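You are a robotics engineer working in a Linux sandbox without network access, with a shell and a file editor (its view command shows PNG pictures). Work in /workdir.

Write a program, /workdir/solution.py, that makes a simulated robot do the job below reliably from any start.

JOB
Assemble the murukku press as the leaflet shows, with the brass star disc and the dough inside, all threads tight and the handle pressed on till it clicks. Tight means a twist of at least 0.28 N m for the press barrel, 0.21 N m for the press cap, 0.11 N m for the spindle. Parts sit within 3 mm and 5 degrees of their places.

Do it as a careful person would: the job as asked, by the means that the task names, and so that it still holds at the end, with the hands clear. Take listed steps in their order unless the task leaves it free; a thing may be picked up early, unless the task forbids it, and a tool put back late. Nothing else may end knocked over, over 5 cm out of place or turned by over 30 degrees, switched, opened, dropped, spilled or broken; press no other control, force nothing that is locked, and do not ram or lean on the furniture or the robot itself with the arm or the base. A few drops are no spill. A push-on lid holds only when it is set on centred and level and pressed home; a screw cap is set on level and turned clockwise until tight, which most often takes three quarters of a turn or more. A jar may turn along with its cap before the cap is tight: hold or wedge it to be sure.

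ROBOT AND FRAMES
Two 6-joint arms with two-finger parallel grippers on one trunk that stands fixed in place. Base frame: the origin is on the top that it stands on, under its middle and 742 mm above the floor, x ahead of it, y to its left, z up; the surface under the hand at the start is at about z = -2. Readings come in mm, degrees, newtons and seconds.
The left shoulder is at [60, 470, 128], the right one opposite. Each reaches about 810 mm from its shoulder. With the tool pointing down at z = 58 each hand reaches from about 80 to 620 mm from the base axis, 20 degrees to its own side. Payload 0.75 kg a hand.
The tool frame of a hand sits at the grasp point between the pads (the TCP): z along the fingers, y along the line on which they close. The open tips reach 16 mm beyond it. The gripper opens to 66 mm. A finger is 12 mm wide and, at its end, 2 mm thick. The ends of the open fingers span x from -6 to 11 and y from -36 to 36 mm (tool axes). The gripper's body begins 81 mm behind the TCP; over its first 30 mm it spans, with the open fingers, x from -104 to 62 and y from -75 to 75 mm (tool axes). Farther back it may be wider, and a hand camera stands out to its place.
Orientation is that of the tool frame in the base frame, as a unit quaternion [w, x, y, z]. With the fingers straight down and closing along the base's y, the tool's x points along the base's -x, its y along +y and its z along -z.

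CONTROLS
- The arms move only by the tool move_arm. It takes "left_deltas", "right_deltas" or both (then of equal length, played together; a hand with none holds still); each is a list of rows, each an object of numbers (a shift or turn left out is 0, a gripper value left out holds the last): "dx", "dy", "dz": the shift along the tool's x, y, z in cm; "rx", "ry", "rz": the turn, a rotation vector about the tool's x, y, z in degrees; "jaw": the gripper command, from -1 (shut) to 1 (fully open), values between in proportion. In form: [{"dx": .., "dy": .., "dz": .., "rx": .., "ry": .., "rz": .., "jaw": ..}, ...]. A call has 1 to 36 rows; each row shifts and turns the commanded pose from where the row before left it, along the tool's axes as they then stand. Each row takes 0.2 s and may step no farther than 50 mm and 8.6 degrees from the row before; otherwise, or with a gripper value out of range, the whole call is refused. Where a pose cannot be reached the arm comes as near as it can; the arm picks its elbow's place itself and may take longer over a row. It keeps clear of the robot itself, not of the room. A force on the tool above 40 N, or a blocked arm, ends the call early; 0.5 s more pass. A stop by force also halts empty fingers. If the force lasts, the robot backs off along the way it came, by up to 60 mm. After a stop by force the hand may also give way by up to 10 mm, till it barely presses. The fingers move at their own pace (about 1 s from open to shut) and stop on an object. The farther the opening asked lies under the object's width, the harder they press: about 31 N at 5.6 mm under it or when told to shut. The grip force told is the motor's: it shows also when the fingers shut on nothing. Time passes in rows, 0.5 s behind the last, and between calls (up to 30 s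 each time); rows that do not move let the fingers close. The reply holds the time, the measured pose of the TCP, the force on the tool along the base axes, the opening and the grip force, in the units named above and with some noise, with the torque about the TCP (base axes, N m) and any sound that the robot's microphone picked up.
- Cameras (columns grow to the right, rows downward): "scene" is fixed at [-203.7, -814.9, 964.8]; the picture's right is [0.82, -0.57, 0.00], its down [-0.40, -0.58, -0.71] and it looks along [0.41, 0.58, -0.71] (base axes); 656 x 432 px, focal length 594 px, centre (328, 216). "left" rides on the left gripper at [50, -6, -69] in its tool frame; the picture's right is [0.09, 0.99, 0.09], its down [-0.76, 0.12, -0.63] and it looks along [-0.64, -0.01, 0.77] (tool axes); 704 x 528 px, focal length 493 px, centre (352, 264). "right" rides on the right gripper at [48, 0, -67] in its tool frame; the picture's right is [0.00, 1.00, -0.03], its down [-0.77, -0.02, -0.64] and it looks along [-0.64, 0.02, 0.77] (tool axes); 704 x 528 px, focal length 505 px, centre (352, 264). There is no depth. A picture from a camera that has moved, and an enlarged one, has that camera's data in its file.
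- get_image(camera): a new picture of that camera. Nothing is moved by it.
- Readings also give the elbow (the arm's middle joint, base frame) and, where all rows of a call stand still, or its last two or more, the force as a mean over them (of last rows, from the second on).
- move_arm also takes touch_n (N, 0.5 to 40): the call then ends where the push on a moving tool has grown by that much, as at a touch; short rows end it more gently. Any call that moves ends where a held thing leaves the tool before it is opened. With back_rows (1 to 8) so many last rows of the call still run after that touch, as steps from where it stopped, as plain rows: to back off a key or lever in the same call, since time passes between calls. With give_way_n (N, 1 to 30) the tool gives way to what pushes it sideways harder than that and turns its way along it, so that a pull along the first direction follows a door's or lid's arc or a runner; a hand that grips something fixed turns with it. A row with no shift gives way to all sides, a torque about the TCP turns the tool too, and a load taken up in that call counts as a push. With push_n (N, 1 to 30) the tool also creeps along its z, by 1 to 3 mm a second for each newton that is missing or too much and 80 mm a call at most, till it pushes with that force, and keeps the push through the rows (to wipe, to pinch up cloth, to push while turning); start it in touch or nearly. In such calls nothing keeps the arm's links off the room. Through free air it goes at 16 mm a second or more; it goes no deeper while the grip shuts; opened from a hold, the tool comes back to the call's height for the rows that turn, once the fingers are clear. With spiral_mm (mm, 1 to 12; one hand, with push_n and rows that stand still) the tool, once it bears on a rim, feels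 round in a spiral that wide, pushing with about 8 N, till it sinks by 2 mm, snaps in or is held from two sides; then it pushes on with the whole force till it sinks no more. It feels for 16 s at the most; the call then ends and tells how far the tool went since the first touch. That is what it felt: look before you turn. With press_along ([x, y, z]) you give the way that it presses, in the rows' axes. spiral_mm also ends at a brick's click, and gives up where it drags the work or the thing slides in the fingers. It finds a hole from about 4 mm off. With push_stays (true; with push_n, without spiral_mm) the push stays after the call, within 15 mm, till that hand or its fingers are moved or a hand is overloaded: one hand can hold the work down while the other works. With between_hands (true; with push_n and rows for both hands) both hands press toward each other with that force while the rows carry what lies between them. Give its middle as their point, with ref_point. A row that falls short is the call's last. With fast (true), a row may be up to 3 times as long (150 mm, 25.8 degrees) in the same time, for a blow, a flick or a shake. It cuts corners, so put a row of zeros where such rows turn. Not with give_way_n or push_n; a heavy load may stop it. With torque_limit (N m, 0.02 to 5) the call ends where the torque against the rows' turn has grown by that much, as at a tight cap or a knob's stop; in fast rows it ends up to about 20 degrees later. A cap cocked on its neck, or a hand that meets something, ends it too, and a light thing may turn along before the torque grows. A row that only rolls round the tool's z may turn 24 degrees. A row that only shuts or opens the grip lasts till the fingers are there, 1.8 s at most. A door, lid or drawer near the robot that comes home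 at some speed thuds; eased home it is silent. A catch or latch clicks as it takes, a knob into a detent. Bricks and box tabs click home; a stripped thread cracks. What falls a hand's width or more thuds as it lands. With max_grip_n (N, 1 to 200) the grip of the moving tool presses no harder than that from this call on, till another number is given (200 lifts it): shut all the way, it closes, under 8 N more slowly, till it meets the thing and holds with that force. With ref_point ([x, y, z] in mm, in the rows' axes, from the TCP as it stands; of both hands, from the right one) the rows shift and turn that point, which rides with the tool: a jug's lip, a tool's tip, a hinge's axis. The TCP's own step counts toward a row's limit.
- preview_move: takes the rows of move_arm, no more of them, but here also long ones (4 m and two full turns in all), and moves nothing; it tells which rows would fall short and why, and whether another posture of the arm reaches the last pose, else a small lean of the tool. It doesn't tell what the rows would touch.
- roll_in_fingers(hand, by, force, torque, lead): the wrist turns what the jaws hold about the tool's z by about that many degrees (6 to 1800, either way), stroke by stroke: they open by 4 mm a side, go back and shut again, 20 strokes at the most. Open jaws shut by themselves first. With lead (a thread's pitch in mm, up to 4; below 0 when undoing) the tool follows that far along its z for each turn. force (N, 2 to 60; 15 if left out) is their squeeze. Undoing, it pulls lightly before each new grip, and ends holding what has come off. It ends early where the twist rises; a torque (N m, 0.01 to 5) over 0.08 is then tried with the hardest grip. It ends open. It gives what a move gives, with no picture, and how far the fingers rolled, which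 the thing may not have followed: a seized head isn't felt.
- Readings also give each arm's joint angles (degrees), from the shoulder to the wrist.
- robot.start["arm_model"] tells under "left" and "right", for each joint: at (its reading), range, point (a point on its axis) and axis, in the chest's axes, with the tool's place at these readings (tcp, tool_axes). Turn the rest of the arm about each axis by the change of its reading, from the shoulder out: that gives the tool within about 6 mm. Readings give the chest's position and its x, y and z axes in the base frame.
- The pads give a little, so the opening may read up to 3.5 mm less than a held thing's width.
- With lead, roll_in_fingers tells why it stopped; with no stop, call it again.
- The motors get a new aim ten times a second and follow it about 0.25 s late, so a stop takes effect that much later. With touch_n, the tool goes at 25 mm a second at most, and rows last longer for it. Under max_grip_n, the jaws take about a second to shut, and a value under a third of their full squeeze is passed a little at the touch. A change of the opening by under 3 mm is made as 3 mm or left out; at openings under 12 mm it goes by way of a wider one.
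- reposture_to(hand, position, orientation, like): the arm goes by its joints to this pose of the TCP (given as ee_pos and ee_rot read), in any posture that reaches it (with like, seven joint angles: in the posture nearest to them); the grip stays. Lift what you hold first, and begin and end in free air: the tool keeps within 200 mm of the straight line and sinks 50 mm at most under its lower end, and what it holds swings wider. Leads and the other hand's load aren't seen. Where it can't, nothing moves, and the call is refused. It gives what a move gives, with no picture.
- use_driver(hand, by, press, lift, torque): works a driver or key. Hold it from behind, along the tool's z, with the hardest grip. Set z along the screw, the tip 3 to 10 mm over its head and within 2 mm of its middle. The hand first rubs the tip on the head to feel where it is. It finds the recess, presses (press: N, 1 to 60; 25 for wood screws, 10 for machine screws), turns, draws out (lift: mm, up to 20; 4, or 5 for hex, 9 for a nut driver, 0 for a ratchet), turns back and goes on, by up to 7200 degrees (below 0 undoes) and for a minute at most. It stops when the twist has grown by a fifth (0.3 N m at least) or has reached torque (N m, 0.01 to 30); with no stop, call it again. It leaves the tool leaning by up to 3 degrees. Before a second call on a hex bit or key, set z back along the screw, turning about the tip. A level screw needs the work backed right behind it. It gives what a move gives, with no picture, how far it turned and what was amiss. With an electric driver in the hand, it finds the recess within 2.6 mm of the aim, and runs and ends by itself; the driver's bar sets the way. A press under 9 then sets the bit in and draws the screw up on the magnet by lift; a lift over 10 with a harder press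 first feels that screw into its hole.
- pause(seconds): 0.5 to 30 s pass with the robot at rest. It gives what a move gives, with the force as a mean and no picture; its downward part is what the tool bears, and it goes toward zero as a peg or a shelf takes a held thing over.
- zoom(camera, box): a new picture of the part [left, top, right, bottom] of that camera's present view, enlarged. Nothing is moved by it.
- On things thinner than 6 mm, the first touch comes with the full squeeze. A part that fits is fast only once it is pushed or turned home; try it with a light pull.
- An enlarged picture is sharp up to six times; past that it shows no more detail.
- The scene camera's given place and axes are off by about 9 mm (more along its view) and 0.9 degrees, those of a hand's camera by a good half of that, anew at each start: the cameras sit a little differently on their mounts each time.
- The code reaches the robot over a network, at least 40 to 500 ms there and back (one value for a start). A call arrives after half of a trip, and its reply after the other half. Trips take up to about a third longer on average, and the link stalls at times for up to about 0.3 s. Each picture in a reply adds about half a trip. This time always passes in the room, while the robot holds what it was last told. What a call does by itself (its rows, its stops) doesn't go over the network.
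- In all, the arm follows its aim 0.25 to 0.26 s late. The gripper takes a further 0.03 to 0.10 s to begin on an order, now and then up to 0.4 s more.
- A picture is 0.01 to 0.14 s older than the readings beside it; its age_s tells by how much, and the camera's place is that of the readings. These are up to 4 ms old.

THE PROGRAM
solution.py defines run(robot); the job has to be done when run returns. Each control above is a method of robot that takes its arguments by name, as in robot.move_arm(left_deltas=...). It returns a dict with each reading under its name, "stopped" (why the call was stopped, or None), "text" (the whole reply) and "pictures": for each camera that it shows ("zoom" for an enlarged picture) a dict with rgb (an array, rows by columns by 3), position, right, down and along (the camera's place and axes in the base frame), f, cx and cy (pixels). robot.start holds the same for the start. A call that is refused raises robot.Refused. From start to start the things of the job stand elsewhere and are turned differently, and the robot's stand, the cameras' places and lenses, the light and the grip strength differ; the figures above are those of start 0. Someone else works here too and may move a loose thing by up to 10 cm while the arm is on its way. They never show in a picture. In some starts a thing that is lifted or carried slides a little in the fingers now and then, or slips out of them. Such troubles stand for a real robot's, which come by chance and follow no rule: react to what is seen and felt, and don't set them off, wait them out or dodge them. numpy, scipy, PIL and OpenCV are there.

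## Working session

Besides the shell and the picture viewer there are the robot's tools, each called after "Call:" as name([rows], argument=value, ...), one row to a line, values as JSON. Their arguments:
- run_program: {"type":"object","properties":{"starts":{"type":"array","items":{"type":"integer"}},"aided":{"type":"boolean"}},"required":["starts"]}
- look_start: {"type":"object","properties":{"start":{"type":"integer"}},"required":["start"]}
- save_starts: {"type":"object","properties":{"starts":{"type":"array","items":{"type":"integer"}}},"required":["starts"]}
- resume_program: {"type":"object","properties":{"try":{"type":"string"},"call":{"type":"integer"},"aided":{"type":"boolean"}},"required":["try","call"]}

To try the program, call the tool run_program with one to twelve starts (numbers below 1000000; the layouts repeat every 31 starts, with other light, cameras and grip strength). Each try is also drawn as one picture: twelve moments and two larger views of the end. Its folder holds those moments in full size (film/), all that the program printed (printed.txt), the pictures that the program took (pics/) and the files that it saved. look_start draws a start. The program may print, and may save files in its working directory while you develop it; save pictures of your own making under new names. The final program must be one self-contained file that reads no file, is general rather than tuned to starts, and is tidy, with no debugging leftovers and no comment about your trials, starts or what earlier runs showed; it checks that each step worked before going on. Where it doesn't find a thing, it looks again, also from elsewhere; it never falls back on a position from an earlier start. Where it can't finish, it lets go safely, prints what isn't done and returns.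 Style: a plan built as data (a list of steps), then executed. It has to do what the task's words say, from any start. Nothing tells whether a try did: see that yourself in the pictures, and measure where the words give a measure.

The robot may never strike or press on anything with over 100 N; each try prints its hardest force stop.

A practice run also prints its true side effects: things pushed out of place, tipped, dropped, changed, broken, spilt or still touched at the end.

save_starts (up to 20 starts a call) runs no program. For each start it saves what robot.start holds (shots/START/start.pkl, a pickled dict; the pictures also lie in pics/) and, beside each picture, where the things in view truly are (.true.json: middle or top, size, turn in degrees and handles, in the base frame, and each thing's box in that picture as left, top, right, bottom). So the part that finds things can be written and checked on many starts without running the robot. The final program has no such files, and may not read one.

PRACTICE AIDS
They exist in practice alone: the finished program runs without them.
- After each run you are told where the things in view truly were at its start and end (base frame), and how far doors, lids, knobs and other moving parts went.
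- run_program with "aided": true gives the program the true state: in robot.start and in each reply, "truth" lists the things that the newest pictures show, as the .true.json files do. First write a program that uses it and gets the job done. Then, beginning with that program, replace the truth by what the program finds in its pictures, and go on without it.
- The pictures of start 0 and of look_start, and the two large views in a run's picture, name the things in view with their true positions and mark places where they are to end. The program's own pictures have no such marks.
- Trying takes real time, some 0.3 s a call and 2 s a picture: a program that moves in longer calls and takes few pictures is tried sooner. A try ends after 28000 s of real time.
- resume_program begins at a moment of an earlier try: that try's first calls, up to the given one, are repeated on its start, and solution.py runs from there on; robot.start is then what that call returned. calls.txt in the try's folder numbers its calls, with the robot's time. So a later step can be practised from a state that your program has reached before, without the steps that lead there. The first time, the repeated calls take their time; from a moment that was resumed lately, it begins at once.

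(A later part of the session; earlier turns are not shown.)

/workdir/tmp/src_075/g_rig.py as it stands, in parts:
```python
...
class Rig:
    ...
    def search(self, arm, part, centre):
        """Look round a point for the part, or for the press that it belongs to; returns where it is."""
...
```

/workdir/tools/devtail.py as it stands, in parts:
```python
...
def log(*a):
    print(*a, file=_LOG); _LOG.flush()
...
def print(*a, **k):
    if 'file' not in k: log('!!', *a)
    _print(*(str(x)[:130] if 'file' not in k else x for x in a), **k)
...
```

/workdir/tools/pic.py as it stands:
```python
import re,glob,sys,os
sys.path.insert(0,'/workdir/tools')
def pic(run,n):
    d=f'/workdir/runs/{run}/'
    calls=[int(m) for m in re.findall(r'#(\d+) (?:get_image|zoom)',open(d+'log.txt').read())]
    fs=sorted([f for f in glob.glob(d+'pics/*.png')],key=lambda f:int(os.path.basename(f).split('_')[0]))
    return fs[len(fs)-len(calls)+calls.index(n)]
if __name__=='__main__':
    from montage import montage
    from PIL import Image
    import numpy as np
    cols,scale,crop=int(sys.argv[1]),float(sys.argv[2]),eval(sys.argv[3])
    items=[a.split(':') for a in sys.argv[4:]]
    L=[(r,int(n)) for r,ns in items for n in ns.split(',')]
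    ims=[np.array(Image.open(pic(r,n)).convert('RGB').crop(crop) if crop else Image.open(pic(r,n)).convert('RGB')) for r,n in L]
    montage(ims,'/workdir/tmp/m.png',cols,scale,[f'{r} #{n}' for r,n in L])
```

```bash
cd /workdir; cat tools/show.sh; grep -v "^   #" runs/109_start1013/log.txt | sed -n '/===== 1 /,$p' | cut -c1-190 | head -120; grep -A12 "^left \[" runs/109_start1013/log.txt | cut -c1-170
```

```text
#!/bin/bash
# show.sh RUN_startN FROMSTEP [calls] : log from a step on
f=$(ls -d /workdir/runs/$1)/log.txt
sed -n "/^===== ${2:-0} /,/^===== ${TO:-99} /p" $f | grep -v "^   #.*\(get_image\|zoom\)" | grep -v "^  File\|^    [a-z~^]\|^     \|^Traceback" | { if [ -z "$3" ]; then grep -v "^   #.*[^']$" ; else cat; fi; } | sed "s/move_a {'\(left\|right\)_deltas': /mv /; s/ sag \[.*//; s/ slack \[[^]]*\]//; s/array//; s/  */ /g; s/\[ /[/g; s/ 0\./ ./g; s/-0\./-./g" | cut -c1-${W:-200}
===== 1 stand the tripod within reach
  seen tripod:0.92/1.0 | cost 291.7 s 1.076 table -7.8 new [] slack [-0.04 -0.06 -0.09 -0.02  0.    0.01] 0.7s
  settled 0 calls, miss [ 1.29 -0.33 -0.   -0.17 -0.1  -0.22] sag [ 0.13 -0.22  0.23 -0.61  0.04  0.34]
  settled 6 calls, miss [-0.2   0.24 -0.53 -0.21  0.05  0.3 ] sag [ 0.25 -0.08  0.19 -0.58  0.04  0.3 ]
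  DIP 2.5 [ 0.02 -0.11 -0.14]
  MOVED press tripod [165.0, -84.0, 34.0] [165.0, -81.0, 33.0] 0
  seen tripod:0.91/1.0 | cost 291.4 s 1.076 table -7.8 new [] slack [-0.    0.    0.01  0.   -0.    0.  ] 0.7s
  INSPECT tripod proud -0.91 tilt 0.3 [148.23 -70.48  -8.68] moved [4.23 5.52] vs truth (array([0.35, 0.84, 0.32]), 0) tripod yaw -119.0
== checkpoint s1 79 real 538 s
===== 2 lay the star disc into the ring
  seen tripod:0.90/1.0 piston:0.84/0.8 | cost 295.3 s 1.076 table -7.8 new [] slack [ 0.    0.06 -0.02  0.02  0.    0.01] 0.9s
  seen star disc:1.00/1.0 | cost 297.1 s 1.076 table -7.9 new [] slack [-0.01 -0.09  0.07 -0.01  0.   -0.  ] 0.6s
  settled 0 calls, miss [-0.58  1.    0.   -0.26  0.14  0.06] sag [ 0.04  0.08  0.07 -0.84  0.05  0.52]
  settled 3 calls, miss [-0.33 -0.35 -0.09  0.33 -0.11 -0.04] sag [ 0.01  0.09 -0.05 -0.79  0.02  0.84]
  DIP 2.9 [-1.01  1.79 -3.88]
  LOAD star disc foot [ 3.33 -0.07 13.45] lean [-12.06  -0.2 ] moved [ 0.37 -0.78 -0.08] q 0.97 0.97 3 vs truth (array([-0.29,  1.82,  1.2 ]), 0)
  seen tripod:0.84/1.0 | cost 302.7 s 1.076 table -7.9 new [] slack [-0.28 -0.12  0.04 -0.01  0.02 -0.  ] 7.4s
  LOAD star disc foot [ 3.39 -0.09 13.39] lean [-12.15  -0.16] moved [ 0.06 -0.01 -0.06] q 0.97 0.98 3 vs truth (array([0.63, 1.15, 1.36]), 1)
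  settled 1 calls, miss [ 0.21 -0.57  6.    0.17  0.07 -0.48] sag [ 0.13  0.56 -0.13 -0.72  0.04  0.19]
  LOAD star disc foot [ 3.46 -0.07 13.29] lean [-12.23  -0.08] moved [ 0.07  0.01 -0.1 ] q 0.95 0.95 3 vs truth (array([0.67, 1.71, 1.58]), 0)
  DRIFT [-0.06 -0.3 ] [0.89] offset [ 0.27 -0.18  6.08]
  DIP 6.1 [ 0.2  -0.27 -0.86]
  LOAD star disc foot [ 3.33 -0.07 13.49] lean [-12.05  -0.14] moved [-0.13  0.    0.2 ] q 0.97 0.97 3 vs truth (array([0.89, 1.28, 0.55]), 0)
  DRIFT [ 0.09 -0.28] [0.88] offset [ 0.34 -0.63  5.05]
  MOVED star disc [148.0, -73.0, 79.0] [147.0, -73.0, 64.0] 0
  seen tripod:0.86/1.0 star disc:0.99/0.8 | cost 304.7 s 1.076 table -7.9 new [] slack [ 0.    0.    0.08 -0.    0.    0.  ] 0.6s
  INSPECT star disc proud 0.84 tilt 0.6 [147.25 -72.33  63.11] moved [-1.2  -1.53] vs truth (array([0.25, 0.65, 1.11]), 0) tripod yaw -119.0
== checkpoint s2 108 real 642 s
===== 3 set the barrel into the ring
  seen tripod:0.88/1.0 star disc:0.99/0.8 | cost 306.9 s 1.076 table -7.9 new [] slack [ 0.05 -0.11  0.04 -0.01 -0.    0.  ] 0.8s
  seen barrel:0.96/1.0 | cost 309.4 s 1.076 table -8.0 new [] slack [ 0.03 -0.1   0.21 -0.02 -0.01 -0.01] 0.4s
  settled 0 calls, miss [ 0.43 -0.92  0.02 -0.4  -0.11  0.21] sag [ 0.05 -0.14  0.18 -0.04 -0.11 -0.02]
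  settled 3 calls, miss [ 0.04 -0.57  0.2   0.1   0.34 -0.42] sag [-0.02 -0.21  0.09 -0.2  -0.02 -0.29]
  LOAD barrel foot [25.87 -0.04 79.8 ] lean [-19.23  -0.  ] moved [0.2  0.05 0.04] q 0.97 0.97 2 vs truth (array([-0.87,  1.97,  0.64]), 1)
  seen tripod:0.89/0.9 | cost 311.7 s 1.076 table -8.0 new [] slack [-0.22  0.02  0.07 -0.    0.04 -0.02] 0.7s
  LOAD barrel foot [25.81 -0.07 79.8 ] lean [-19.22   0.02] moved [-0.05 -0.03  0.  ] q 0.97 0.97 2 vs truth (array([-0.01,  1.23,  0.97]), 1)
  settled 7 calls, miss [ 0.68 -0.43  6.05 -0.11 -0.15  0.15] sag [ 0.26  1.46 -0.01 -0.66  0.49  0.24]
  LOAD barrel foot [25.41 -0.08 80.14] lean [-18.87   0.01] moved [-0.4  -0.01  0.34] q 0.98 0.98 2 vs truth (array([0.03, 1.36, 0.54]), 1)
  DRIFT [0. 0.] [0] offset [ 0.75 -0.91  5.87]
  DIP 8.0 [-0.96  1.4  -5.39]
  LOAD barrel foot [25.18 -0.61 80.29] lean [-18.67   0.42] moved [-0.23 -0.54  0.15] q 0.99 0.99 2 vs truth (array([-0.09,  1.17,  1.09]), 0)
  DRIFT [0. 0.] [0] offset [-0.69  0.14  0.42]
  LANDED [-0.69  0.14  0.42] next [0.5 0. ]
  settled 1 calls, miss [-0.22 -0.41  6.21  0.02 -0.04  0.44] sag [ 0.24  1.32  0.21 -0.75  0.12  0.42]
  LOAD barrel foot [25.16 -0.64 80.33] lean [-18.66   0.43] moved [-0.02 -0.02  0.04] q 0.97 0.97 2 vs truth (array([0.69, 1.47, 0.84]), 0)
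  DRIFT [0. 0.] [0] offset [ 0.27 -0.45  6.17]
  DIP 8.3 [-1.6  -0.82 -5.71]
  LOAD barrel foot [25.55 -0.4  80.18] lean [-18.97   0.26] moved [ 0.4   0.23 -0.15] q 0.97 0.97 2 vs truth (array([0.27, 1.57, 1.14]), 1)
  DRIFT [0. 0.] [0] offset [-1.17 -0.81  0.48]
  LANDED [-1.17 -0.81  0.48] next [0.5 0. ]
  settled 1 calls, miss [ 0.22 -0.27  7.06 -0.15 -0.04 -0.03] sag [ 0.26  1.3   0.45 -0.81 -0.01  0.43]
  LOAD barrel foot [24.78 -0.39 80.44] lean [-18.35   0.25] moved [-0.78  0.01  0.26] q 0.98 0.98 2 vs truth (array([0.19, 1.43, 1.74]), 1)
  DRIFT [0. 0.] [0] offset [ 0.86 -1.08  7.07]
  DIP 9.2 [-2.21  1.7  -6.89]
  LOAD barrel foot [24.29 -0.69 80.54] lean [-17.98   0.48] moved [-0.48 -0.29  0.1 ] q 0.97 0.97 2 vs truth (array([0.03, 1.08, 0.91]), 0)
  DRIFT [0. 0.] [0] offset [-1.56  0.09  0.24]
  LANDED [-1.56  0.09  0.24] next [0.5 0. ]
  settled 1 calls, miss [-0.17 -0.84  7.43 -0.02 -0.03 -0.18] sag [ 0.28  1.33  0.46 -0.79 -0.13  0.36]
  LOAD barrel foot [23.94 -0.68 80.67] lean [-17.72   0.46] moved [-0.35  0.01  0.13] q 0.98 0.98 2 vs truth (array([0.77, 0.93, 1.09]), 0)
  DRIFT [0. 0.] [0] offset [ 0.4  -1.21  7.42]
  DIP 9.6 [-0.22  1.44 -6.22]
  LOAD barrel foot [23.98 -0.66 80.65] lean [-17.73   0.45] moved [ 0.03  0.02 -0.02] q 0.97 0.97 2 vs truth (array([0.73, 1.7 , 0.87]), 1)
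  DRIFT [0. 0.] [0] offset [0.19 0.27 1.21]
  LANDED [0.19 0.27 1.21] next [ 0.25 -1.  ]
  settled 11 calls, miss [ 0.33 -0.8   5.59  0.29  0.02 -0.3 ] sag [ 0.16  1.23  0.47 -0.74 -0.01  0.01]
  LOAD barrel foot [24.   -0.62 80.69] lean [-17.75   0.41] moved [0.02 0.04 0.04] q 0.99 0.99 2 vs truth (array([1.06, 0.91, 1.21]), 0)
  DRIFT [0. 0.] [0] offset [ 0.62 -1.78  5.54]
  DIP 7.7 [-0.31  0.1  -4.36]
  LOAD barrel foot [23.99 -0.6  80.66] lean [-17.73   0.41] moved [-0.01  0.01 -0.04] q 0.97 0.97 2 vs truth (array([-0.21,  1.6 ,  0.89]), 1)
  DRIFT [0. 0.] [0] offset [ 0.32 -1.67  1.22]
  LANDED [ 0.32 -1.67  1.22] next [ 1.  -0.5]
  settled 3 calls, miss [ 0.04 -0.69  5.37  0.15  0.14 -0.14] sag [ 0.16  1.33  0.38 -0.65  0.05  0.13]
  LOAD barrel foot [23.98 -0.58 80.68] lean [-17.73   0.38] moved [-0.01  0.02  0.03] q 0.99 0.99 2 vs truth (array([0.61, 0.6 , 1.01]), 0)
  DRIFT [0. 0.] [0] offset [ 1.07 -1.21  5.34]
  DIP 7.5 [-0.13  2.03 -4.14]
  LOAD barrel foot [23.93 -0.54 80.68] lean [-17.68   0.35] moved [-0.06  0.04 -0.01] q 0.99 0.99 2 vs truth (array([0.59, 1.11, 0.89]), 1)
  DRIFT [0. 0.] [0] offset [0.99 0.78 1.23]
  LANDED [0.99 0.78 1.23] next [ 1.  -0.5]
  settled 1 calls, miss [ 0.15  0.04  4.92 -0.   -0.11  0.  ] sag [ 0.14  1.36  0.68 -0.64  0.03  0.25]
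  LOAD barrel foot [23.95 -0.5  80.68] lean [-17.69   0.32] moved [0.02 0.04 0.01] q 0.98 0.98 2 vs truth (array([0.52, 1.47, 0.57]), 0)
  DRIFT [0. 0.] [0] offset [ 1.19 -0.44  4.9 ]
  DIP 7.1 [-0.41  2.56 -3.52]
  LOAD barrel foot [24.05 -0.5  80.65] lean [-17.76   0.32] moved [ 0.1   0.   -0.04] q 0.98 0.98 2 vs truth (array([0.27, 1.22, 1.04]), 1)
  DRIFT [0. 0.] [0] offset [0.76 2.23 1.38]
  LANDED [0.76 2.23 1.38] next [ 1.  -0.5]
  settled 1 calls, miss [ 0.43 -0.7   6.35  0.05 -0.03 -0.  ] sag [ 0.19  1.51  0.37 -0.67  0.49  0.32]
  LOAD barrel foot [24.04 -0.51 80.67] lean [-17.77   0.32] moved [-0.01 -0.01  0.03] q 0.98 0.98 2 vs truth (array([-0.15,  1.66,  1.99]), 0)
  DRIFT [0. 0.] [0] offset [ 1.42 -1.22  6.32]
  DIP 8.5 [ 0.15  2.26 -5.1 ]
  LOAD barrel foot [24.04 -0.46 80.63] lean [-17.75   0.29] moved [-0.01  0.05 -0.04] q 1.0 1.0 2 vs truth (array([0.1 , 1.39, 0.93]), 1)
  DRIFT [0. 0.] [0] offset [1.61 1.05 1.26]
  LANDED [1.61 1.05 1.26] next [ 1.  -0.5]
  settled 13 calls, miss [-0.15 -0.88  4.19  0.1   0.12 -0.23] sag [ 0.12  1.31  0.29 -0.69  0.31  0.04]
  LOAD barrel foot [24.05 -0.42 80.69] lean [-17.76   0.26] moved [0.02 0.03 0.05] q 0.99 0.99 2 vs truth (array([0.4 , 0.46, 0.8 ]), 0)
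  DRIFT [0. 0.] [0] offset [ 0.89 -1.37  4.14]
  DIP 6.3 [ 0.1   0.91 -3.  ]
  LOAD barrel foot [24.05 -0.42 80.68] lean [-17.76   0.26] moved [-0.  0. -0.] q 0.99 0.99 2 vs truth (array([0.4 , 2.06, 0.81]), 0)
  DRIFT [0. 0.] [0] offset [ 0.99 -0.46  1.14]
  LANDED [ 0.99 -0.46  1.14] next [-0.5  1.5]
  settled 13 calls, miss [ 0.22 -0.09  4.9   0.22 -0.03  0.12] sag [ 0.23  1.23  0.2  -0.69  0.19  0.31]
  LOAD barrel foot [24.06 -0.4  80.7 ] lean [-17.76   0.24] moved [0.01 0.02 0.02] q 0.97 0.97 2 vs truth (array([0.15, 1.17, 0.55]), 0)
  DRIFT [0. 0.] [0] offset [-0.26  1.42  4.88]
  DIP 7.0 [ 0.    0.24 -3.88]
  LOAD barrel foot [24.   -0.32 80.68] lean [-17.72   0.18] moved [-0.06  0.08 -0.02] q 0.98 0.98 2 vs truth (array([0.22, 1.14, 0.71]), 1)
  DRIFT [0. 0.] [0] offset [-0.17  1.61  1.05]
!! set the barrel into the ring: the barrel does not find its place on the tripod
  LOAD barrel foot [26.79 -0.12 85.72] lean [-18.6    0.02] moved [2.79 0.2  5.04] q 0.35 1.0 3 vs truth (array([-0.57,  1.73,  0.67]), 0)
  settled 1 calls, miss [ 2.29 -0.64  6.19 -0.19 -0.11 -0.01] sag [ 0.14  0.76  0.32 -0.69 -0.02  0.54]
  DIP 6.2 [-1.44  2.22 -6.33]
  seen tripod:0.84/0.6 barrel:0.97/1.0 | cost 315.7 s 1.076 table -8.0 new ['tripod'] slack [ 0.    0.    0.14 -0.02  0.    0.  ] 2.6s
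  settled 1 calls, miss [ 0.49 -0.75 -0.42 -0.69 -0.15  0.04] sag [ 0.04  0.31  0.24 -0.51  0.02  0.26]
  settled 2 calls, miss [ 0.04 -0.65  0.3  -0.18  0.08  0.08] sag [ 0.05  0.31  0.31 -0.55 -0.16  0.2 ]
  LOAD barrel foot [26.63  0.01 79.76] lean [-19.71  -0.06] moved [ 0.38  0.29 -0.04] q 0.95 0.95 2 vs truth (array([-1.32,  2.42,  0.79]), 0)
  seen tripod:0.90/0.9 | cost 316.0 s 1.076 table -8.0 new [] slack [ 0.01 -0.05  0.02 -0.01  0.    0.02] 0.8s
  LOAD barrel foot [26.57  0.03 79.8 ] lean [-19.7   -0.07] moved [-0.06  0.02  0.04] q 0.97 0.97 2 vs truth (array([-0.11,  0.8 ,  1.4 ]), 1)
  settled 6 calls, miss [-0.26 -0.42  7.86 -0.39 -0.06 -0.29] sag [ 0.25  1.31  0.33 -0.74  0.59  0.22]
  LOAD barrel foot [28.65  0.43 79.08] lean [-21.31  -0.38] moved [ 2.08  0.4  -0.72] q 0.92 0.99 2 vs truth (array([-0.31,  1.31,  1.2 ]), 1)
  DRIFT [0. 0.] [0] offset [-0.19  1.82  7.81]
  settled 2 calls, miss [-0.05 -0.75  6.    0.06 -0.01 -0.45] sag [ 0.26  1.38  0.06 -0.74  0.37  0.27]
  LOAD barrel foot [28.69  0.45 79.05] lean [-21.34  -0.39] moved [ 0.05  0.02 -0.02] q 1.0 1.0 2 vs truth (array([-0.11,  0.76,  0.4 ]), 0)
left [-1.04 -0.5  -0.18  1.77  2.21 -0.82  0.62  2.12  0.19 -0.32  0.63 -0.09 -0.09  0.19  0.18  0.08  0.01]
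right [-0.07 -0.02  0.24  2.46 -2.01 -0.01 -0.62 -2.12  0.23  0.16 -0.2   0.28 -0.    0.02 -0.26  0.13  0.  ]
  barrel 10 [283.71 204.11  -3.88] tilt 0.1 [-2.29  3.11  1.12]
  dough 8 [260.96 302.46  -3.47] tilt 0.0 [-4.04  2.46  1.53]
  star disc 4 [137.45 172.72   4.59] tilt 0.0 [-1.55  1.72  0.59]
  tripod 7 [191.41 -21.21  -8.57] tilt 0.1 [-0.57  1.22  0.43]
  cap 12 [ 365.14 -170.69   -4.41] tilt 0.1 [1.14 3.31 0.59]
  spindle 7 [ 378.21 -281.46   -3.27] tilt 0.1 [3.21 3.54 1.73]
  handle 8 [ 253.93 -317.63   -4.37] tilt 0.1 [2.93 2.37 0.63]
  piston 10 [ 221.77 -188.2    -2.76] tilt 0.1 [1.77 1.8  2.24]
== checkpoint s0 58 real 471 s
===== 1 stand the tripod within reach
   #59 t140 move_a {'right_deltas': 2, 'max_grip_n': 200.0} p[309.3, -169.0, 200.0] F[-1.0, -0.6, 1.3] M[-0.31, 0.32, -0.01] o18.6 g0.1  
```

View /workdir/runs/109_start1013/film.png

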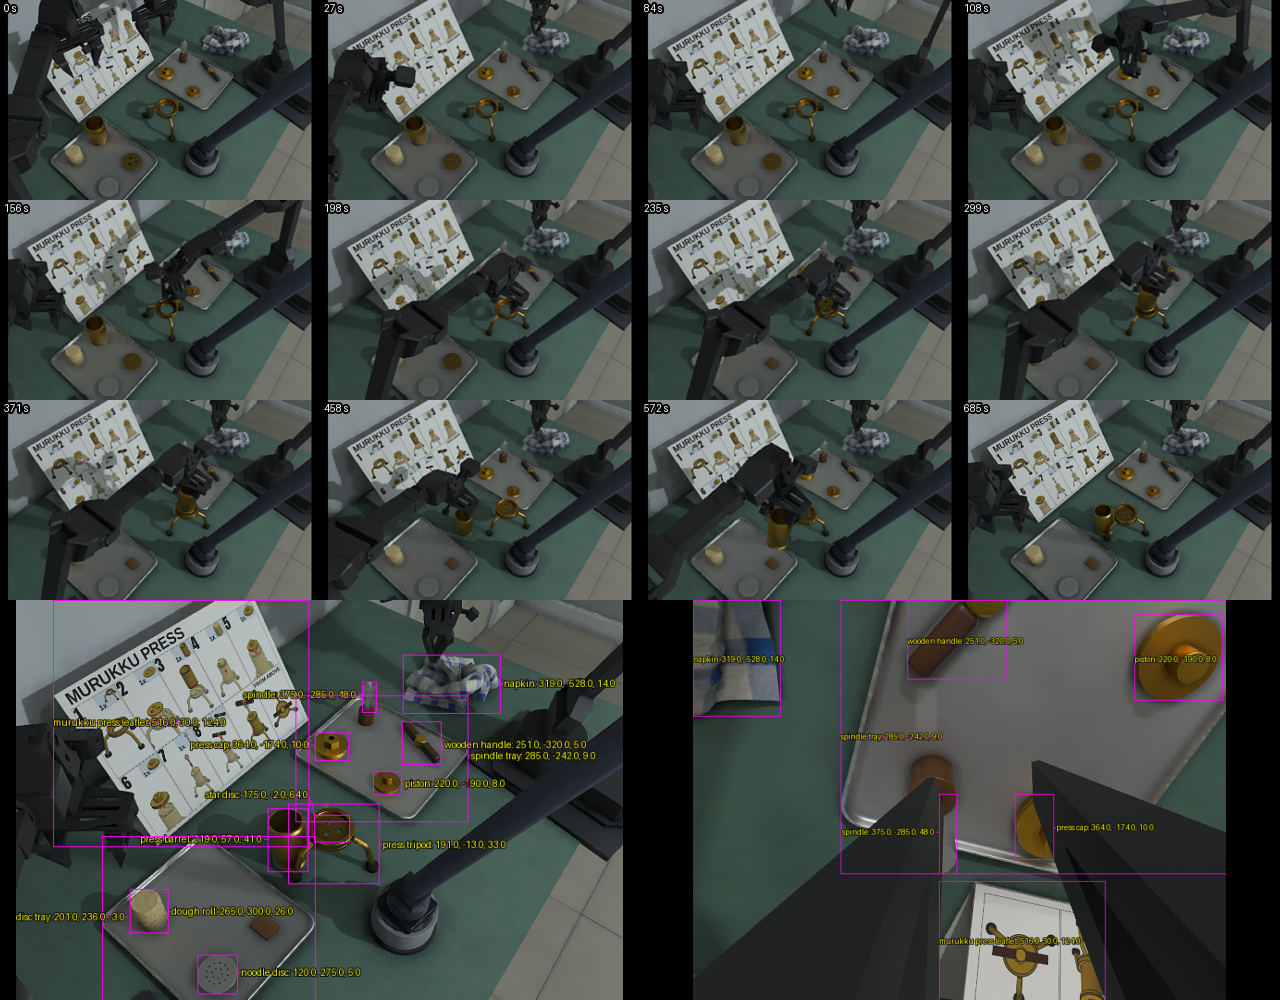

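```bash
cd /workdir && sed -n '/^!! set the barrel into the ring: the barrel does not/,$p' runs/109_start1013/log.txt | grep -v "get_image\|LOAD" | sed "s/move_a {'\(left\|right\)_deltas': /mv /; s/ sag \[.*//; s/ slack \[[^]]*\]//; s/  */ /g; s/ M\[[^]]*\]//" | cut -c1-150 | sed -n '14,140p'
```

```text
 #253 t458 mv 8} p[211.1, 55.0, 120.4] F[5.2, -12.5, 0.0] o66.0 g0.1 
 #255 t460 mv 2} p[210.2, 54.9, 119.9] F[6.1, -15.0, 0.3] o66.0 g0.0 
 settled 1 calls, miss [ 0.49 -0.75 -0.42 -0.69 -0.15 0.04]
 #256 t463 mv 10} p[209.8, 55.5, 74.2] F[0.0, -2.9, 6.5] o66.0 g0.1 
 #257 t464 mv 2} p[209.4, 55.3, 72.6] F[-0.5, 0.7, 5.2] o66.0 g0.0 
 #258 t465 mv 2} p[209.7, 55.4, 72.7] F[-1.8, 1.9, 1.5] o66.0 g0.0 
 settled 2 calls, miss [ 0.04 -0.65 0.3 -0.18 0.08 0.08]
 #259 t467 mv 2, 'max_grip_n': 200.0} p[210.0, 55.8, 72.7] F[0.4, -4.8, 4.8] o59.2 g32.6 
 #260 t469 mv 5} p[209.5, 57.5, 92.5] F[1.1, -0.3, -14.2] o59.2 g32.5 
 #261 t475 mv 23} p[247.3, 59.2, 238.5] F[-2.0, 3.6, -11.2] o59.2 g32.9 
 seen tripod:0.90/0.9 | cost 316.0 s 1.076 table -8.0 new [] 0.8s
 #263 t481 mv 17} p[141.2, -80.5, 162.1] F[-1.5, 18.3, -7.1] o59.2 g33.4 
 #265 t482 mv 3} p[140.1, -80.6, 153.3] F[3.4, -24.0, 1.8] o59.2 g32.0 
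 #266 t484 mv 2} p[140.1, -79.9, 153.5] F[1.7, -22.1, -2.2] o59.0 g32.4 
 #267 t485 mv 2} p[140.0, -79.8, 155.9] F[1.9, -17.9, -6.4] o59.0 g32.2 
 #268 t486 mv 2} p[140.6, -78.5, 155.8] F[0.1, -7.1, -9.9] o59.0 g32.3 
 #269 t487 mv 2} p[141.4, -78.9, 158.7] F[0.1, -1.4, -9.6] o59.0 g32.5 
 #270 t488 mv 2} p[139.5, -81.1, 159.2] F[-1.5, 11.2, -4.7] o59.0 g32.7 
 #271 t490 mv 2} p[140.0, -78.8, 160.0] F[2.8, -24.4, -1.9] o59.0 g32.1 
 settled 6 calls, miss [-0.26 -0.42 7.86 -0.39 -0.06 -0.29]
 DRIFT [0. 0.] [0] offset [-0.19 1.82 7.81]
 #273 t491 mv 3} p[140.1, -80.4, 161.7] F[3.6, -25.8, -0.1] o59.0 g32.4 
 #274 t493 mv 2} p[140.3, -80.4, 159.6] F[-0.9, 0.9, 0.9] o59.0 g32.5 
 #275 t494 mv 2} p[140.2, -79.3, 158.3] F[0.3, -12.0, -5.3] o59.0 g32.8 
 settled 2 calls, miss [-0.05 -0.75 6. 0.06 -0.01 -0.45]
 DRIFT [0. 0.] [0] offset [-0.04 -0.69 6.01]
 #277 t496 mv 8} p[139.9, -78.3, 152.6] F[-2.0, 4.5, 3.3] o59.0 g32.6 
 DIP 8.2 [-0.13 1.88 -5.65]
 DRIFT [0. 0.] [0] offset [-0.43 1.09 0.63]
 #279 t498 mv 2} p[139.7, -78.3, 152.5] F[2.0, -19.8, 4.3] o58.9 g31.7 
 #280 t499 mv 2} p[139.9, -77.7, 152.1] F[0.1, -6.3, -11.9] o58.9 g32.3 
 #281 t501 mv 2} p[140.0, -77.7, 152.1] F[1.5, -11.4, -12.4] o58.9 g32.6 
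 #282 t502 mv 2} p[140.0, -77.6, 152.1] F[3.7, -31.4, -5.7] o58.9 g31.4 
 #283 t503 mv 2} p[140.0, -77.5, 152.1] F[2.0, -25.5, -11.1] o58.9 g32.3 
 #284 t504 mv 2} p[139.7, -77.5, 152.0] F[4.7, -29.9, -12.3] o58.9 g31.8 
 #285 t505 mv 2} p[139.8, -77.5, 152.0] F[4.5, -38.2, -7.9] o58.9 g32.5 
 LANDED [-0.43 1.09 0.63] next [0. 0.]
 #286 t506 mv 4} p[140.2, -77.4, 152.1] F[-0.1, 5.8, -4.6] o58.9 g32.4 STOP:stopped in row 2 (left hand): the force on the tool passed its limit at 40
!! set the barrel into the ring: stopped in row 2 (left hand): the force on the tool passed its limit at 40 N (the readings are from after the stop); 
 #287 t508 mv 2} p[140.1, -77.5, 152.1] F[2.0, -20.5, -0.5] o58.9 g31.9 ['stops so far: 1, the hardest at 40 N']
 MOVED press tripod [163.0, -80.0, 33.0] [170.0, -66.0, 33.0] 0
 MOVED star disc [147.0, -72.0, 64.0] [154.0, -58.0, 64.0] 0
 #288 t510 mv 19} p[147.7, -64.5, 152.4] F[-0.8, 24.2, -9.1] o59.0 g32.2 STOP:stopped in row 5 (left hand): the force on the tool passed its limit at 
!! set the barrel into the ring: stopped in row 5 (left hand): the force on the tool passed its limit at 40 N (the readings are from after the stop); 
 MOVED press tripod [170.0, -66.0, 33.0] [167.0, -67.0, 33.0] 0
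 MOVED star disc [154.0, -58.0, 64.0] [151.0, -59.0, 64.0] 0
 #289 t511 mv 2} p[145.5, -65.5, 152.6] F[-0.3, 13.5, -15.2] o58.9 g32.2 ['stops so far: 2, the hardest at 40 N']
 MOVED press tripod [167.0, -67.0, 33.0] [169.0, -58.0, 33.0] 1
 MOVED star disc [151.0, -59.0, 64.0] [154.0, -49.0, 65.0] 1
 #290 t514 mv 19} p[149.8, -54.6, 152.9] F[-1.8, 20.6, -10.0] o59.0 g32.4 STOP:stopped in row 5 (left hand): the force on the tool passed its limit at
!! set the barrel into the ring: stopped in row 5 (left hand): the force on the tool passed its limit at 40 N (the readings are from after the stop); 
 #291 t515 mv 2} p[148.9, -55.6, 152.8] F[-0.3, 6.2, -12.4] o59.0 g32.5 ['stops so far: 3, the hardest at 40 N']
 MOVED press tripod [169.0, -59.0, 33.0] [175.0, -44.0, 33.0] 1
 MOVED star disc [153.0, -49.0, 64.0] [159.0, -35.0, 65.0] 1
 #292 t518 mv 18} p[155.6, -42.3, 153.0] F[-1.4, 19.8, -9.8] o59.3 g32.9 STOP:stopped in row 6 (left hand): the force on the tool passed its limit at 
!! set the barrel into the ring: stopped in row 6 (left hand): the force on the tool passed its limit at 40 N (the readings are from after the stop); 
 #293 t519 mv 2} p[154.2, -43.5, 152.8] F[2.3, -1.9, -10.2] o59.2 g32.6 ['stops so far: 4, the hardest at 40 N']
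 MOVED press tripod [175.0, -45.0, 33.0] [181.0, -32.0, 33.0] 1
 MOVED star disc [159.0, -36.0, 64.0] [164.0, -23.0, 65.0] 1
 #294 t522 mv 18} p[161.3, -30.9, 154.4] F[-3.2, 21.4, -9.3] o59.3 g32.9 STOP:stopped in row 6 (left hand): the force on the tool passed its limit at 
!! set the barrel into the ring: stopped in row 6 (left hand): the force on the tool passed its limit at 40 N (the readings are from after the stop); 
 #295 t524 mv 2} p[159.7, -32.7, 154.8] F[2.7, -7.2, -8.3] o59.2 g32.5 ['stops so far: 5, the hardest at 40 N']
 MOVED press tripod [179.0, -33.0, 33.0] [192.0, -13.0, 33.0] 0
 MOVED star disc [163.0, -25.0, 65.0] [175.0, -2.0, 64.0] 0
 #296 t529 mv 18} p[243.4, 58.1, 248.3] F[3.1, -9.4, -6.5] o59.0 g32.2 ['stops so far: 5, the hardest at 40 N']
 seen | cost 316.0 s 1.076 table -8.0 new [] 5.3s
 MISSED tripod 297
== checkpoint miss 297 real 1083 s
 #298 t537 mv 4} p[241.7, 58.2, 251.1] F[6.5, -14.0, -0.7] o59.0 g32.5 ['stops so far: 5, the hardest at 40 N']
 #299 t541 mv 15} p[236.1, -23.8, 254.4] F[-6.0, 19.9, -13.9] o59.0 g32.2 ['stops so far: 5, the hardest at 40 N']
 seen | cost 316.0 s 1.076 table -8.0 new [] 6.3s
 MISSED tripod 300
== checkpoint miss 300 real 1106 s
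 #301 t551 mv 15} p[233.4, 41.5, 245.4] F[7.7, -21.9, 3.4] o59.0 g32.2 ['stops so far: 5, the hardest at 40 N']
 seen | cost 316.0 s 1.076 table -8.0 new [] 6.3s
 MISSED tripod 302
== checkpoint miss 302 real 1127 s
 #303 t562 mv 14} p[143.3, -38.8, 250.2] F[-0.8, 12.0, -7.0] o59.0 g32.2 ['stops so far: 5, the hardest at 40 N']
 seen | cost 316.0 s 1.076 table -8.0 new [] 5.6s
 MISSED tripod 304
== checkpoint miss 304 real 1147 s
 #305 t572 mv 15} p[106.1, 135.6, 249.0] F[1.8, -14.0, 0.7] o59.0 g31.9 ['stops so far: 5, the hardest at 40 N']
 seen | cost 316.0 s 1.076 table -8.0 new [] 5.0s
 MISSED tripod 306
 #307 t580 mv 14} p[224.8, 83.1, 247.4] F[-7.2, 16.2, -13.9] o59.0 g32.6 ['stops so far: 5, the hardest at 40 N']
 seen | cost 316.0 s 1.076 table -8.0 new [] 4.7s
 MISSED tripod 308
!! set the barrel into the ring: the tripod is not to be seen
 #309 t587 mv 2} p[224.5, 83.4, 247.6] F[-1.6, 6.4, -8.8] o59.0 g32.6 ['stops so far: 5, the hardest at 40 N']
 #310 t592 mv 15} p[251.0, 36.1, 235.8] F[-4.6, 7.5, -5.4] o59.0 g32.3 ['stops so far: 5, the hardest at 40 N']
 seen | cost 316.0 s 1.076 table -8.0 new [] 5.9s
 MISSED tripod 311
 #312 t600 mv 4} p[251.0, 36.1, 235.8] F[0.7, -2.3, 2.7] o59.0 g32.5 ['stops so far: 5, the hardest at 40 N']
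 #313 t603 mv 14} p[238.3, -25.4, 235.8] F[-6.2, 20.2, -14.2] o59.0 g32.2 ['stops so far: 5, the hardest at 40 N']
 seen | cost 316.0 s 1.076 table -8.0 new [] 5.9s
 MISSED tripod 314
 #315 t613 mv 14} p[234.7, 44.1, 227.5] F[4.7, -10.5, -6.4] o59.0 g32.5 ['stops so far: 5, the hardest at 40 N']
 seen | cost 316.0 s 1.076 table -8.0 new [] 6.7s
 MISSED tripod 316
 #317 t624 mv 15} p[141.9, -39.9, 239.3] F[-3.3, 19.6, -11.5] o59.0 g31.8 ['stops so far: 5, the hardest at 40 N']
 seen | cost 316.0 s 1.076 table -8.0 new [] 5.6s
 MISSED tripod 318
 #319 t634 mv 15} p[105.9, 133.7, 238.7] F[3.0, -16.2, 1.3] o59.0 g32.4 ['stops so far: 5, the hardest at 40 N']
 seen | cost 316.0 s 1.076 table -8.0 new [] 5.6s
 MISSED tripod 320
 #321 t644 mv 14} p[224.5, 83.8, 236.6] F[-5.8, 14.6, -10.8] o59.0 g32.2 ['stops so far: 5, the hardest at 40 N']
 seen | cost 316.0 s 1.076 table -8.0 new [] 5.4s
 MISSED tripod 322
!! set the barrel into the ring: the tripod is not to be seen
 #323 t650 mv 2} p[224.6, 83.9, 236.6] F[1.4, -5.7, 0.3] o59.0 g32.6 ['stops so far: 5, the hardest at 40 N']
!! Not done: set the barrel into the ring
GIVE UP
 #324 t656 mv 25} p[211.7, 52.7, 110.8] F[8.3, -16.7, -3.8] o59.0 g32.1 ['stops so far: 5, the hardest at 40 N']
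 #326 t659 mv 7} p[209.9, 49.9, 82.9] F[4.3, -5.3, 7.1] o59.0 g32.3 ['stops so far: 5, the hardest at 40 N']
 #327 t660 mv 2} p[210.0, 49.7, 82.8] F[3.6, -0.6, 4.8] o59.0 g32.4 ['stops so far: 5, the hardest at 40 N']
 #328 t661 mv 2} p[210.0, 49.7, 82.8] F[2.8, -2.1, 6.7] o59.0 g32.1 ['stops so far: 5, the hardest at 40 N']
 #329 t662 mv 2} p[210.1, 49.6, 82.7] F[3.1, -2.8, 8.8] o59.0 g31.6 ['stops so far: 5, the hardest at 40 N']
 #330 t664 mv 2} p[210.8, 49.2, 82.5] F[1.8, 2.9, 7.2] o59.0 g32.1 ['stops so far: 5, the hardest at 40 N']
 #331 t665 mv 2} p[210.7, 48.9, 82.3] F[1.6, -2.6, 5.4] o59.0 g32.6 ['stops so far: 5, the hardest at 40 N']
 #332 t666 mv 2} p[210.7, 49.0, 82.3] F[5.5, -8.9, 8.6] o59.0 g31.8 ['stops so far: 5, the hardest at 40 N']
 #333 t667 mv 2} p[210.5, 49.4, 82.5] F[7.4, -17.1, 13.3] o59.0 g31.6 ['stops so far: 5, the hardest at 40 N']
 #334 t668 mv 2} p[210.1, 50.6, 82.8] F[9.1, -17.6, 12.9] o59.0 g32.7 ['stops so far: 5, the hardest at 40 N']
 #335 t670 mv 2} p[210.6, 50.3, 82.5] F[-1.4, 6.7, 5.8] o59.0 g32.3 ['stops so far: 5, the hardest at 40 N']
 #336 t671 mv 2} p[210.7, 49.9, 82.1] F[-0.2, 4.3, 9.7] o59.0 g32.4 ['stops so far: 5, the hardest at 40 N']
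 #337 t672 mv 2} p[210.7, 49.9, 82.1] F[3.3, -1.1, 13.7] o59.0 g32.6 ['stops so far: 5, the hardest at 40 N']
 #338 t673 mv 2} p[210.7, 49.9, 82.1] F[1.9, 4.6, 13.2] o59.0 g32.5 ['stops so far: 5, the hardest at 40 N']
 settled 12 calls, miss [ 0.57 -1.96 7.33 0.09 0.23 -0.33]
```

```bash
cd /workdir && python tools/pic.py 4 0.45 None 109_start1013:278,297,300,302,304,306,308,311; cat > tools/lands.py <<'E'
import glob,re,sys,numpy as np
step=sys.argv[1]
seen=set()
for f in sorted(glob.glob('/workdir/runs/*/log.txt'),reverse=True):
    t=open(f).read()
    m=re.search(r'===== %s .*?(?======|\Z)'%step,t,re.S)
    if not m: continue
    L=m[0].split('\n'); out=[]; dip=False
    for l in L:
        if l.startswith('  DIP'): dip=True
        elif l.startswith('  DRIFT') and dip:
            v=[float(x) for x in re.search(r'offset \[(.*)\]',l)[1].split()]; out.append('(%.1f %.1f|%.2f)'%tuple(v)); dip=False
        elif l.startswith('  seen'): dip=False
        elif l.startswith('!!'): out.append('!!')
        elif l.startswith('  INSPECT'): out.append('I'+l.split('proud')[1].split()[0])
    if out: print(f.split('/')[3].replace('_start','_'),' '.join(out))
E
python tools/lands.py 3 | head -64
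```

```text
109_170 (-0.1 -0.3|-0.73) I-0.26
109_1115 (-0.1 -0.3|-0.48) I0.23
109_1110 (0.0 -0.8|-1.29) I-0.32
109_1109 (-0.2 0.5|-0.03) I0.50
109_1083 (0.8 -1.2|0.95) (-0.7 -0.6|-1.61) I-0.97
109_1066 (-0.1 -0.7|-1.91) I-1.74
109_1058 (1.2 -2.1|1.05) (1.5 -0.5|0.92) (0.4 -2.5|1.13) (0.3 -0.6|-0.79) I-0.18
109_1057 (0.5 2.5|0.38) (-0.5 2.2|0.11) (0.4 2.1|0.21) (-0.0 -0.0|-2.28) I-0.90
109_1043 (-0.0 -0.1|-1.53) I-0.35
109_1023 (-0.3 0.2|-2.07) I-1.15
109_1013 (-0.7 0.1|0.42) (-1.2 -0.8|0.48) (-1.6 0.1|0.24) (0.2 0.3|1.21) (0.3 -1.7|1.22) (1.0 0.8|1.23) (0.8 2.2|1.38) (1.6 1.1|1.26) (1.0 -0.5|1.14) (-0.2 1.6|1.05) !! (-0.4 1.1|0.63) !! !! !! !! !! !! !! !!
109_1000 (0.1 0.0|-1.27) I0.21
102_172 (-0.3 -1.4|3.44) (0.3 0.1|-2.18) I-1.04
102_171 (0.5 -0.2|-0.19) I0.31
102_169 (0.4 -1.4|1.00) (-0.2 -3.0|0.85) (-1.8 -2.5|0.73) (0.6 -1.6|1.13) (0.8 -2.4|0.95) (0.6 -0.9|1.30) (-0.6 -0.8|0.89) (0.1 -1.8|0.85) (0.9 -2.0|0.87) (0.3 -0.1|-1.14) I-0.65
102_168 (0.3 -0.2|-0.95) I0.72
102_167 (0.5 -0.5|-1.93) I-1.54
102_166 (0.8 -0.7|-0.24) I0.66
102_165 (-0.0 -0.1|-1.77) I-0.99
102_164 (-0.0 0.3|0.51) I-0.97
102_163 (-0.8 2.1|0.24) (0.9 -1.0|1.09) (1.3 -1.3|0.97) (-0.1 -0.2|-1.26) I-0.48
102_162 (0.0 -0.6|-1.21) I-0.01
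102_161 (0.0 -0.5|-1.77) I-0.24
074_136 !! !! !! !! !! (-0.9 -1.2|0.31) (-0.2 2.3|-0.36) I-1.97
074_134 !! !! (-0.6 0.9|2.01) (0.4 0.6|-3.68) I-6.21 !! I-6.02 (0.7 -0.4|-1.28) I-1.23
074_131 !! !! (-0.1 -0.3|-1.63) I-0.24
073_136 !! !! !! !! !! !! !! !! !!
073_135 !! !! (-0.1 -0.2|0.05) I2.01
073_134 !! !! !! !! !! !! !! (-0.1 -0.4|-2.73) I-5.74 !! !!
073_133 !! !! (-0.3 -0.5|-1.75) I-0.69
073_132 !! !! (-0.6 1.7|0.54) (-0.0 0.1|-1.70) I-0.73
073_131 !! !! !! !! !! !! !! !! !!
073_130 !! !! (0.9 0.8|0.76) (-2.0 -1.0|0.47) (0.2 0.1|-1.86) I-0.80
073_128 !! !! (0.1 -0.1|-4.09) I-6.59 !! I-7.29 (-0.2 0.4|-1.99) I-0.49
068_117 (1.2 -0.4|-0.30) (1.5 -0.3|-0.46) (-0.0 -2.7|0.77) (2.7 -0.9|-0.44) (0.3 -0.8|0.84) I0.80
068_116 (0.2 0.1|-0.17) I0.67
068_115 (0.6 -1.2|0.92) (0.6 1.0|-1.13) I0.32
068_114 (1.4 -1.1|-0.21) (1.1 -0.8|-0.18) (1.6 -1.1|-0.32) (1.7 -1.3|-0.27) (0.3 1.0|0.60) (0.3 2.1|0.59) (0.5 0.8|0.49) I0.97
068_113 (-0.1 -0.4|-1.57) I-0.56
068_112 (0.0 0.0|-2.37) I-1.10
068_110 (-0.1 0.6|-1.71) I-0.86
068_109 (-0.1 -0.0|-0.32) I0.49
068_108 (-0.3 -0.4|-0.72) I-0.25
062_95 !! (2.4 -2.5|0.92) (0.2 0.1|-1.53) I-0.21
062_94 (0.3 -0.9|-1.39) I-1.54
062_93 (-0.1 0.2|-1.16) I-0.92
062_92 (-0.1 0.1|-0.40) I0.94
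062_91 (0.2 -0.4|-0.97) I-0.38
062_90 (0.0 -1.8|0.91) (-0.9 -1.0|1.02) (-1.0 -1.5|0.76) (1.2 -0.6|0.87) (-0.3 -0.2|-2.40) I-0.84
062_89 (0.1 -0.1|-2.22) I-1.42
062_88 (-0.1 0.3|-0.15) I1.02
062_87 (0.3 -2.3|0.75) (-0.1 -0.1|-1.74) I0.33
062_86 (1.2 -3.1|1.11) (-1.4 -2.0|-0.73) I-0.11
062_85 (0.2 -0.3|-0.47) I0.69
062_84 (0.2 0.1|-1.08) I0.48
061_84 !! !! (1.5 -1.1|-1.53) I0.22
061_83 !! (-1.4 -0.9|-3.34) I-6.96 !! I-7.16 (0.1 0.5|0.29) I0.95
061_82 !! (0.3 0.1|-1.72) I-0.27
061_81 !! !! !! !! !! !! !! !! !!
061_79 !! (-0.1 0.1|-1.85) I-0.74
061_76 !! !! (0.1 -0.2|-1.77) I-0.86
061_75 !! (0.1 -0.5|-0.05) I0.73
061_74 !! (-0.1 -0.1|-1.72) I-1.72
057_70 (0.5 -1.2|0.93) (0.7 -0.6|-1.08) I-0.47
```

View /workdir/tmp/m.png

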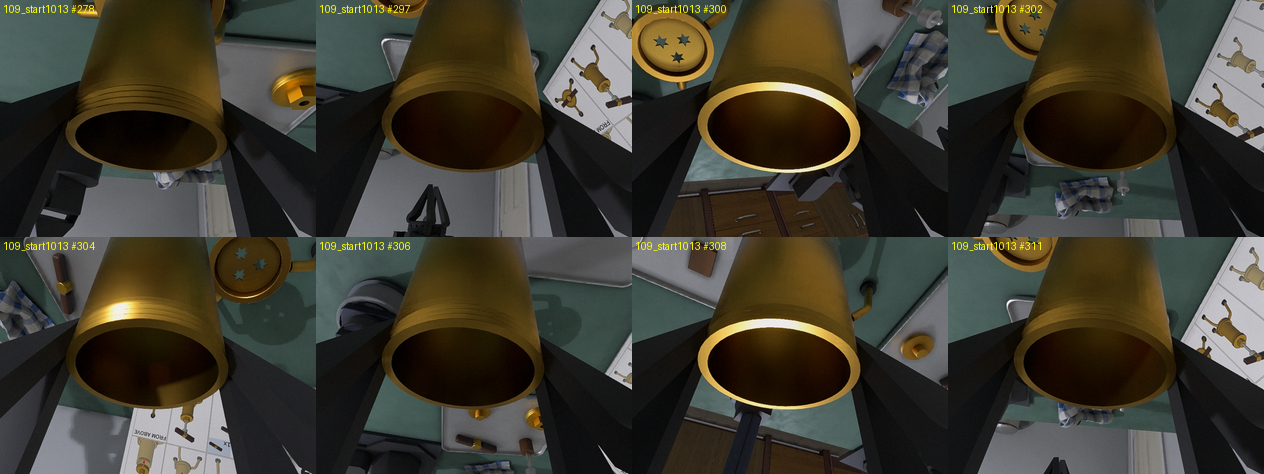

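```bash
cd /workdir && W=150 tools/show.sh 109_start1043 7 | head -48; ls runs/109_start1043/ck*; ls runs/109_start1043/film
```

```text
===== 7 set the cap on the barrel
 seen cap:0.95/1.0 | cost 295.1 s 1.074 table -2.1 new [] .7s
 settled 0 calls, miss [-.29 .14 -.01 .29 . .43]
 settled 1 calls, miss [0.29 -.06 .42 .1 .26 -.18]
 LOAD cap foot [1.75 .07 37.79] lean [-1.41 -.29] moved [1.17 -.08 4.63] q .28 .94 3 vs truth (([-1.78, -3.15, .44]), 2)
 seen barrel:0.97/0.9 piston:0.85/0.6 | cost 294.3 s 1.074 table -2.1 new [] .5s
!! set the cap on the barrel: stopped in row 13 (right hand): the held thing left the tool; the commanded pose is now the measured one
 seen | cost 294.3 s 1.074 table -2.1 new [] 1.6s
 MISSED cap 324
== checkpoint miss 324 real 1052 s
 seen | cost 294.3 s 1.074 table -2.1 new [] 1.5s
 MISSED cap 327
== checkpoint miss 327 real 1058 s
 seen | cost 294.3 s 1.074 table -2.1 new [] 2.6s
 MISSED cap 329
== checkpoint miss 329 real 1069 s
 seen | cost 294.3 s 1.074 table -2.1 new [] 2.9s
 MISSED cap 331
== checkpoint miss 331 real 1078 s
 seen | cost 294.3 s 1.074 table -2.1 new [] 3.0s
 MISSED cap 333
 seen barrel:0.90/0.3 | cost 315.6 s 1.074 table -2.0 new [] 2.9s
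 MISSED cap 335
 seen | cost 315.6 s 1.074 table -2.0 new [] 2.1s
 MISSED cap 337
 seen | cost 315.6 s 1.074 table -2.0 new [] 2.5s
 MISSED cap 339
 seen | cost 315.6 s 1.074 table -2.0 new [] 2.3s
 MISSED cap 341
 seen | cost 315.6 s 1.074 table -2.0 new [] 2.4s
 MISSED cap 343
 seen barrel:0.92/0.2 | cost 340.3 s 1.074 table -1.9 new [] 2.1s
 MISSED cap 345
 seen | cost 340.3 s 1.074 table -1.9 new [] 2.2s
 MISSED cap 347
 seen | cost 340.3 s 1.074 table -1.9 new [] 2.3s
 MISSED cap 349
 seen tripod:0.90/0.9 barrel:0.96/0.6 | cost 373.6 s 1.074 table -1.9 new [] 2.7s
 MISSED cap 352
 seen tripod:0.93/0.9 | cost 378.5 s 1.074 table -2.0 new [] 4.9s
 MISSED cap 355
 seen tripod:0.81/1.0 | cost 383.3 s 1.074 table -1.9 new [] 4.5s
 MISSED cap 357
 seen | cost 383.3 s 1.074 table -1.9 new [] 3.9s
 MISSED cap 359
 seen tripod:0.86/0.6 barrel:0.97/0.7 | cost 393.8 s 1.073 table -1.8 new [] 2.5s
 MISSED cap 361
 seen | cost 393.8 s 1.073 table -1.8 new [] 5.9s
runs/109_start1043/ck_0058_s0.pkl
runs/109_start1043/ck_0098_s1.pkl
runs/109_start1043/ck_0124_s2.pkl
runs/109_start1043/ck_0152_s3.pkl
runs/109_start1043/ck_0235_s4.pkl
runs/109_start1043/ck_0267_s5.pkl
runs/109_start1043/ck_0309_s6.pkl
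runs/109_start1043/ck_0324_miss.pkl
runs/109_start1043/ck_0327_miss.pkl
runs/109_start1043/ck_0329_miss.pkl
runs/109_start1043/ck_0331_miss.pkl
00_0s.png
01_81s.png
02_134s.png
03_216s.png
04_307s.png
05_477s.png
06_660s.png
07_958s.png
08_1124s.png
09_1396s.png
10_1638s.png
11_2004s.png
```

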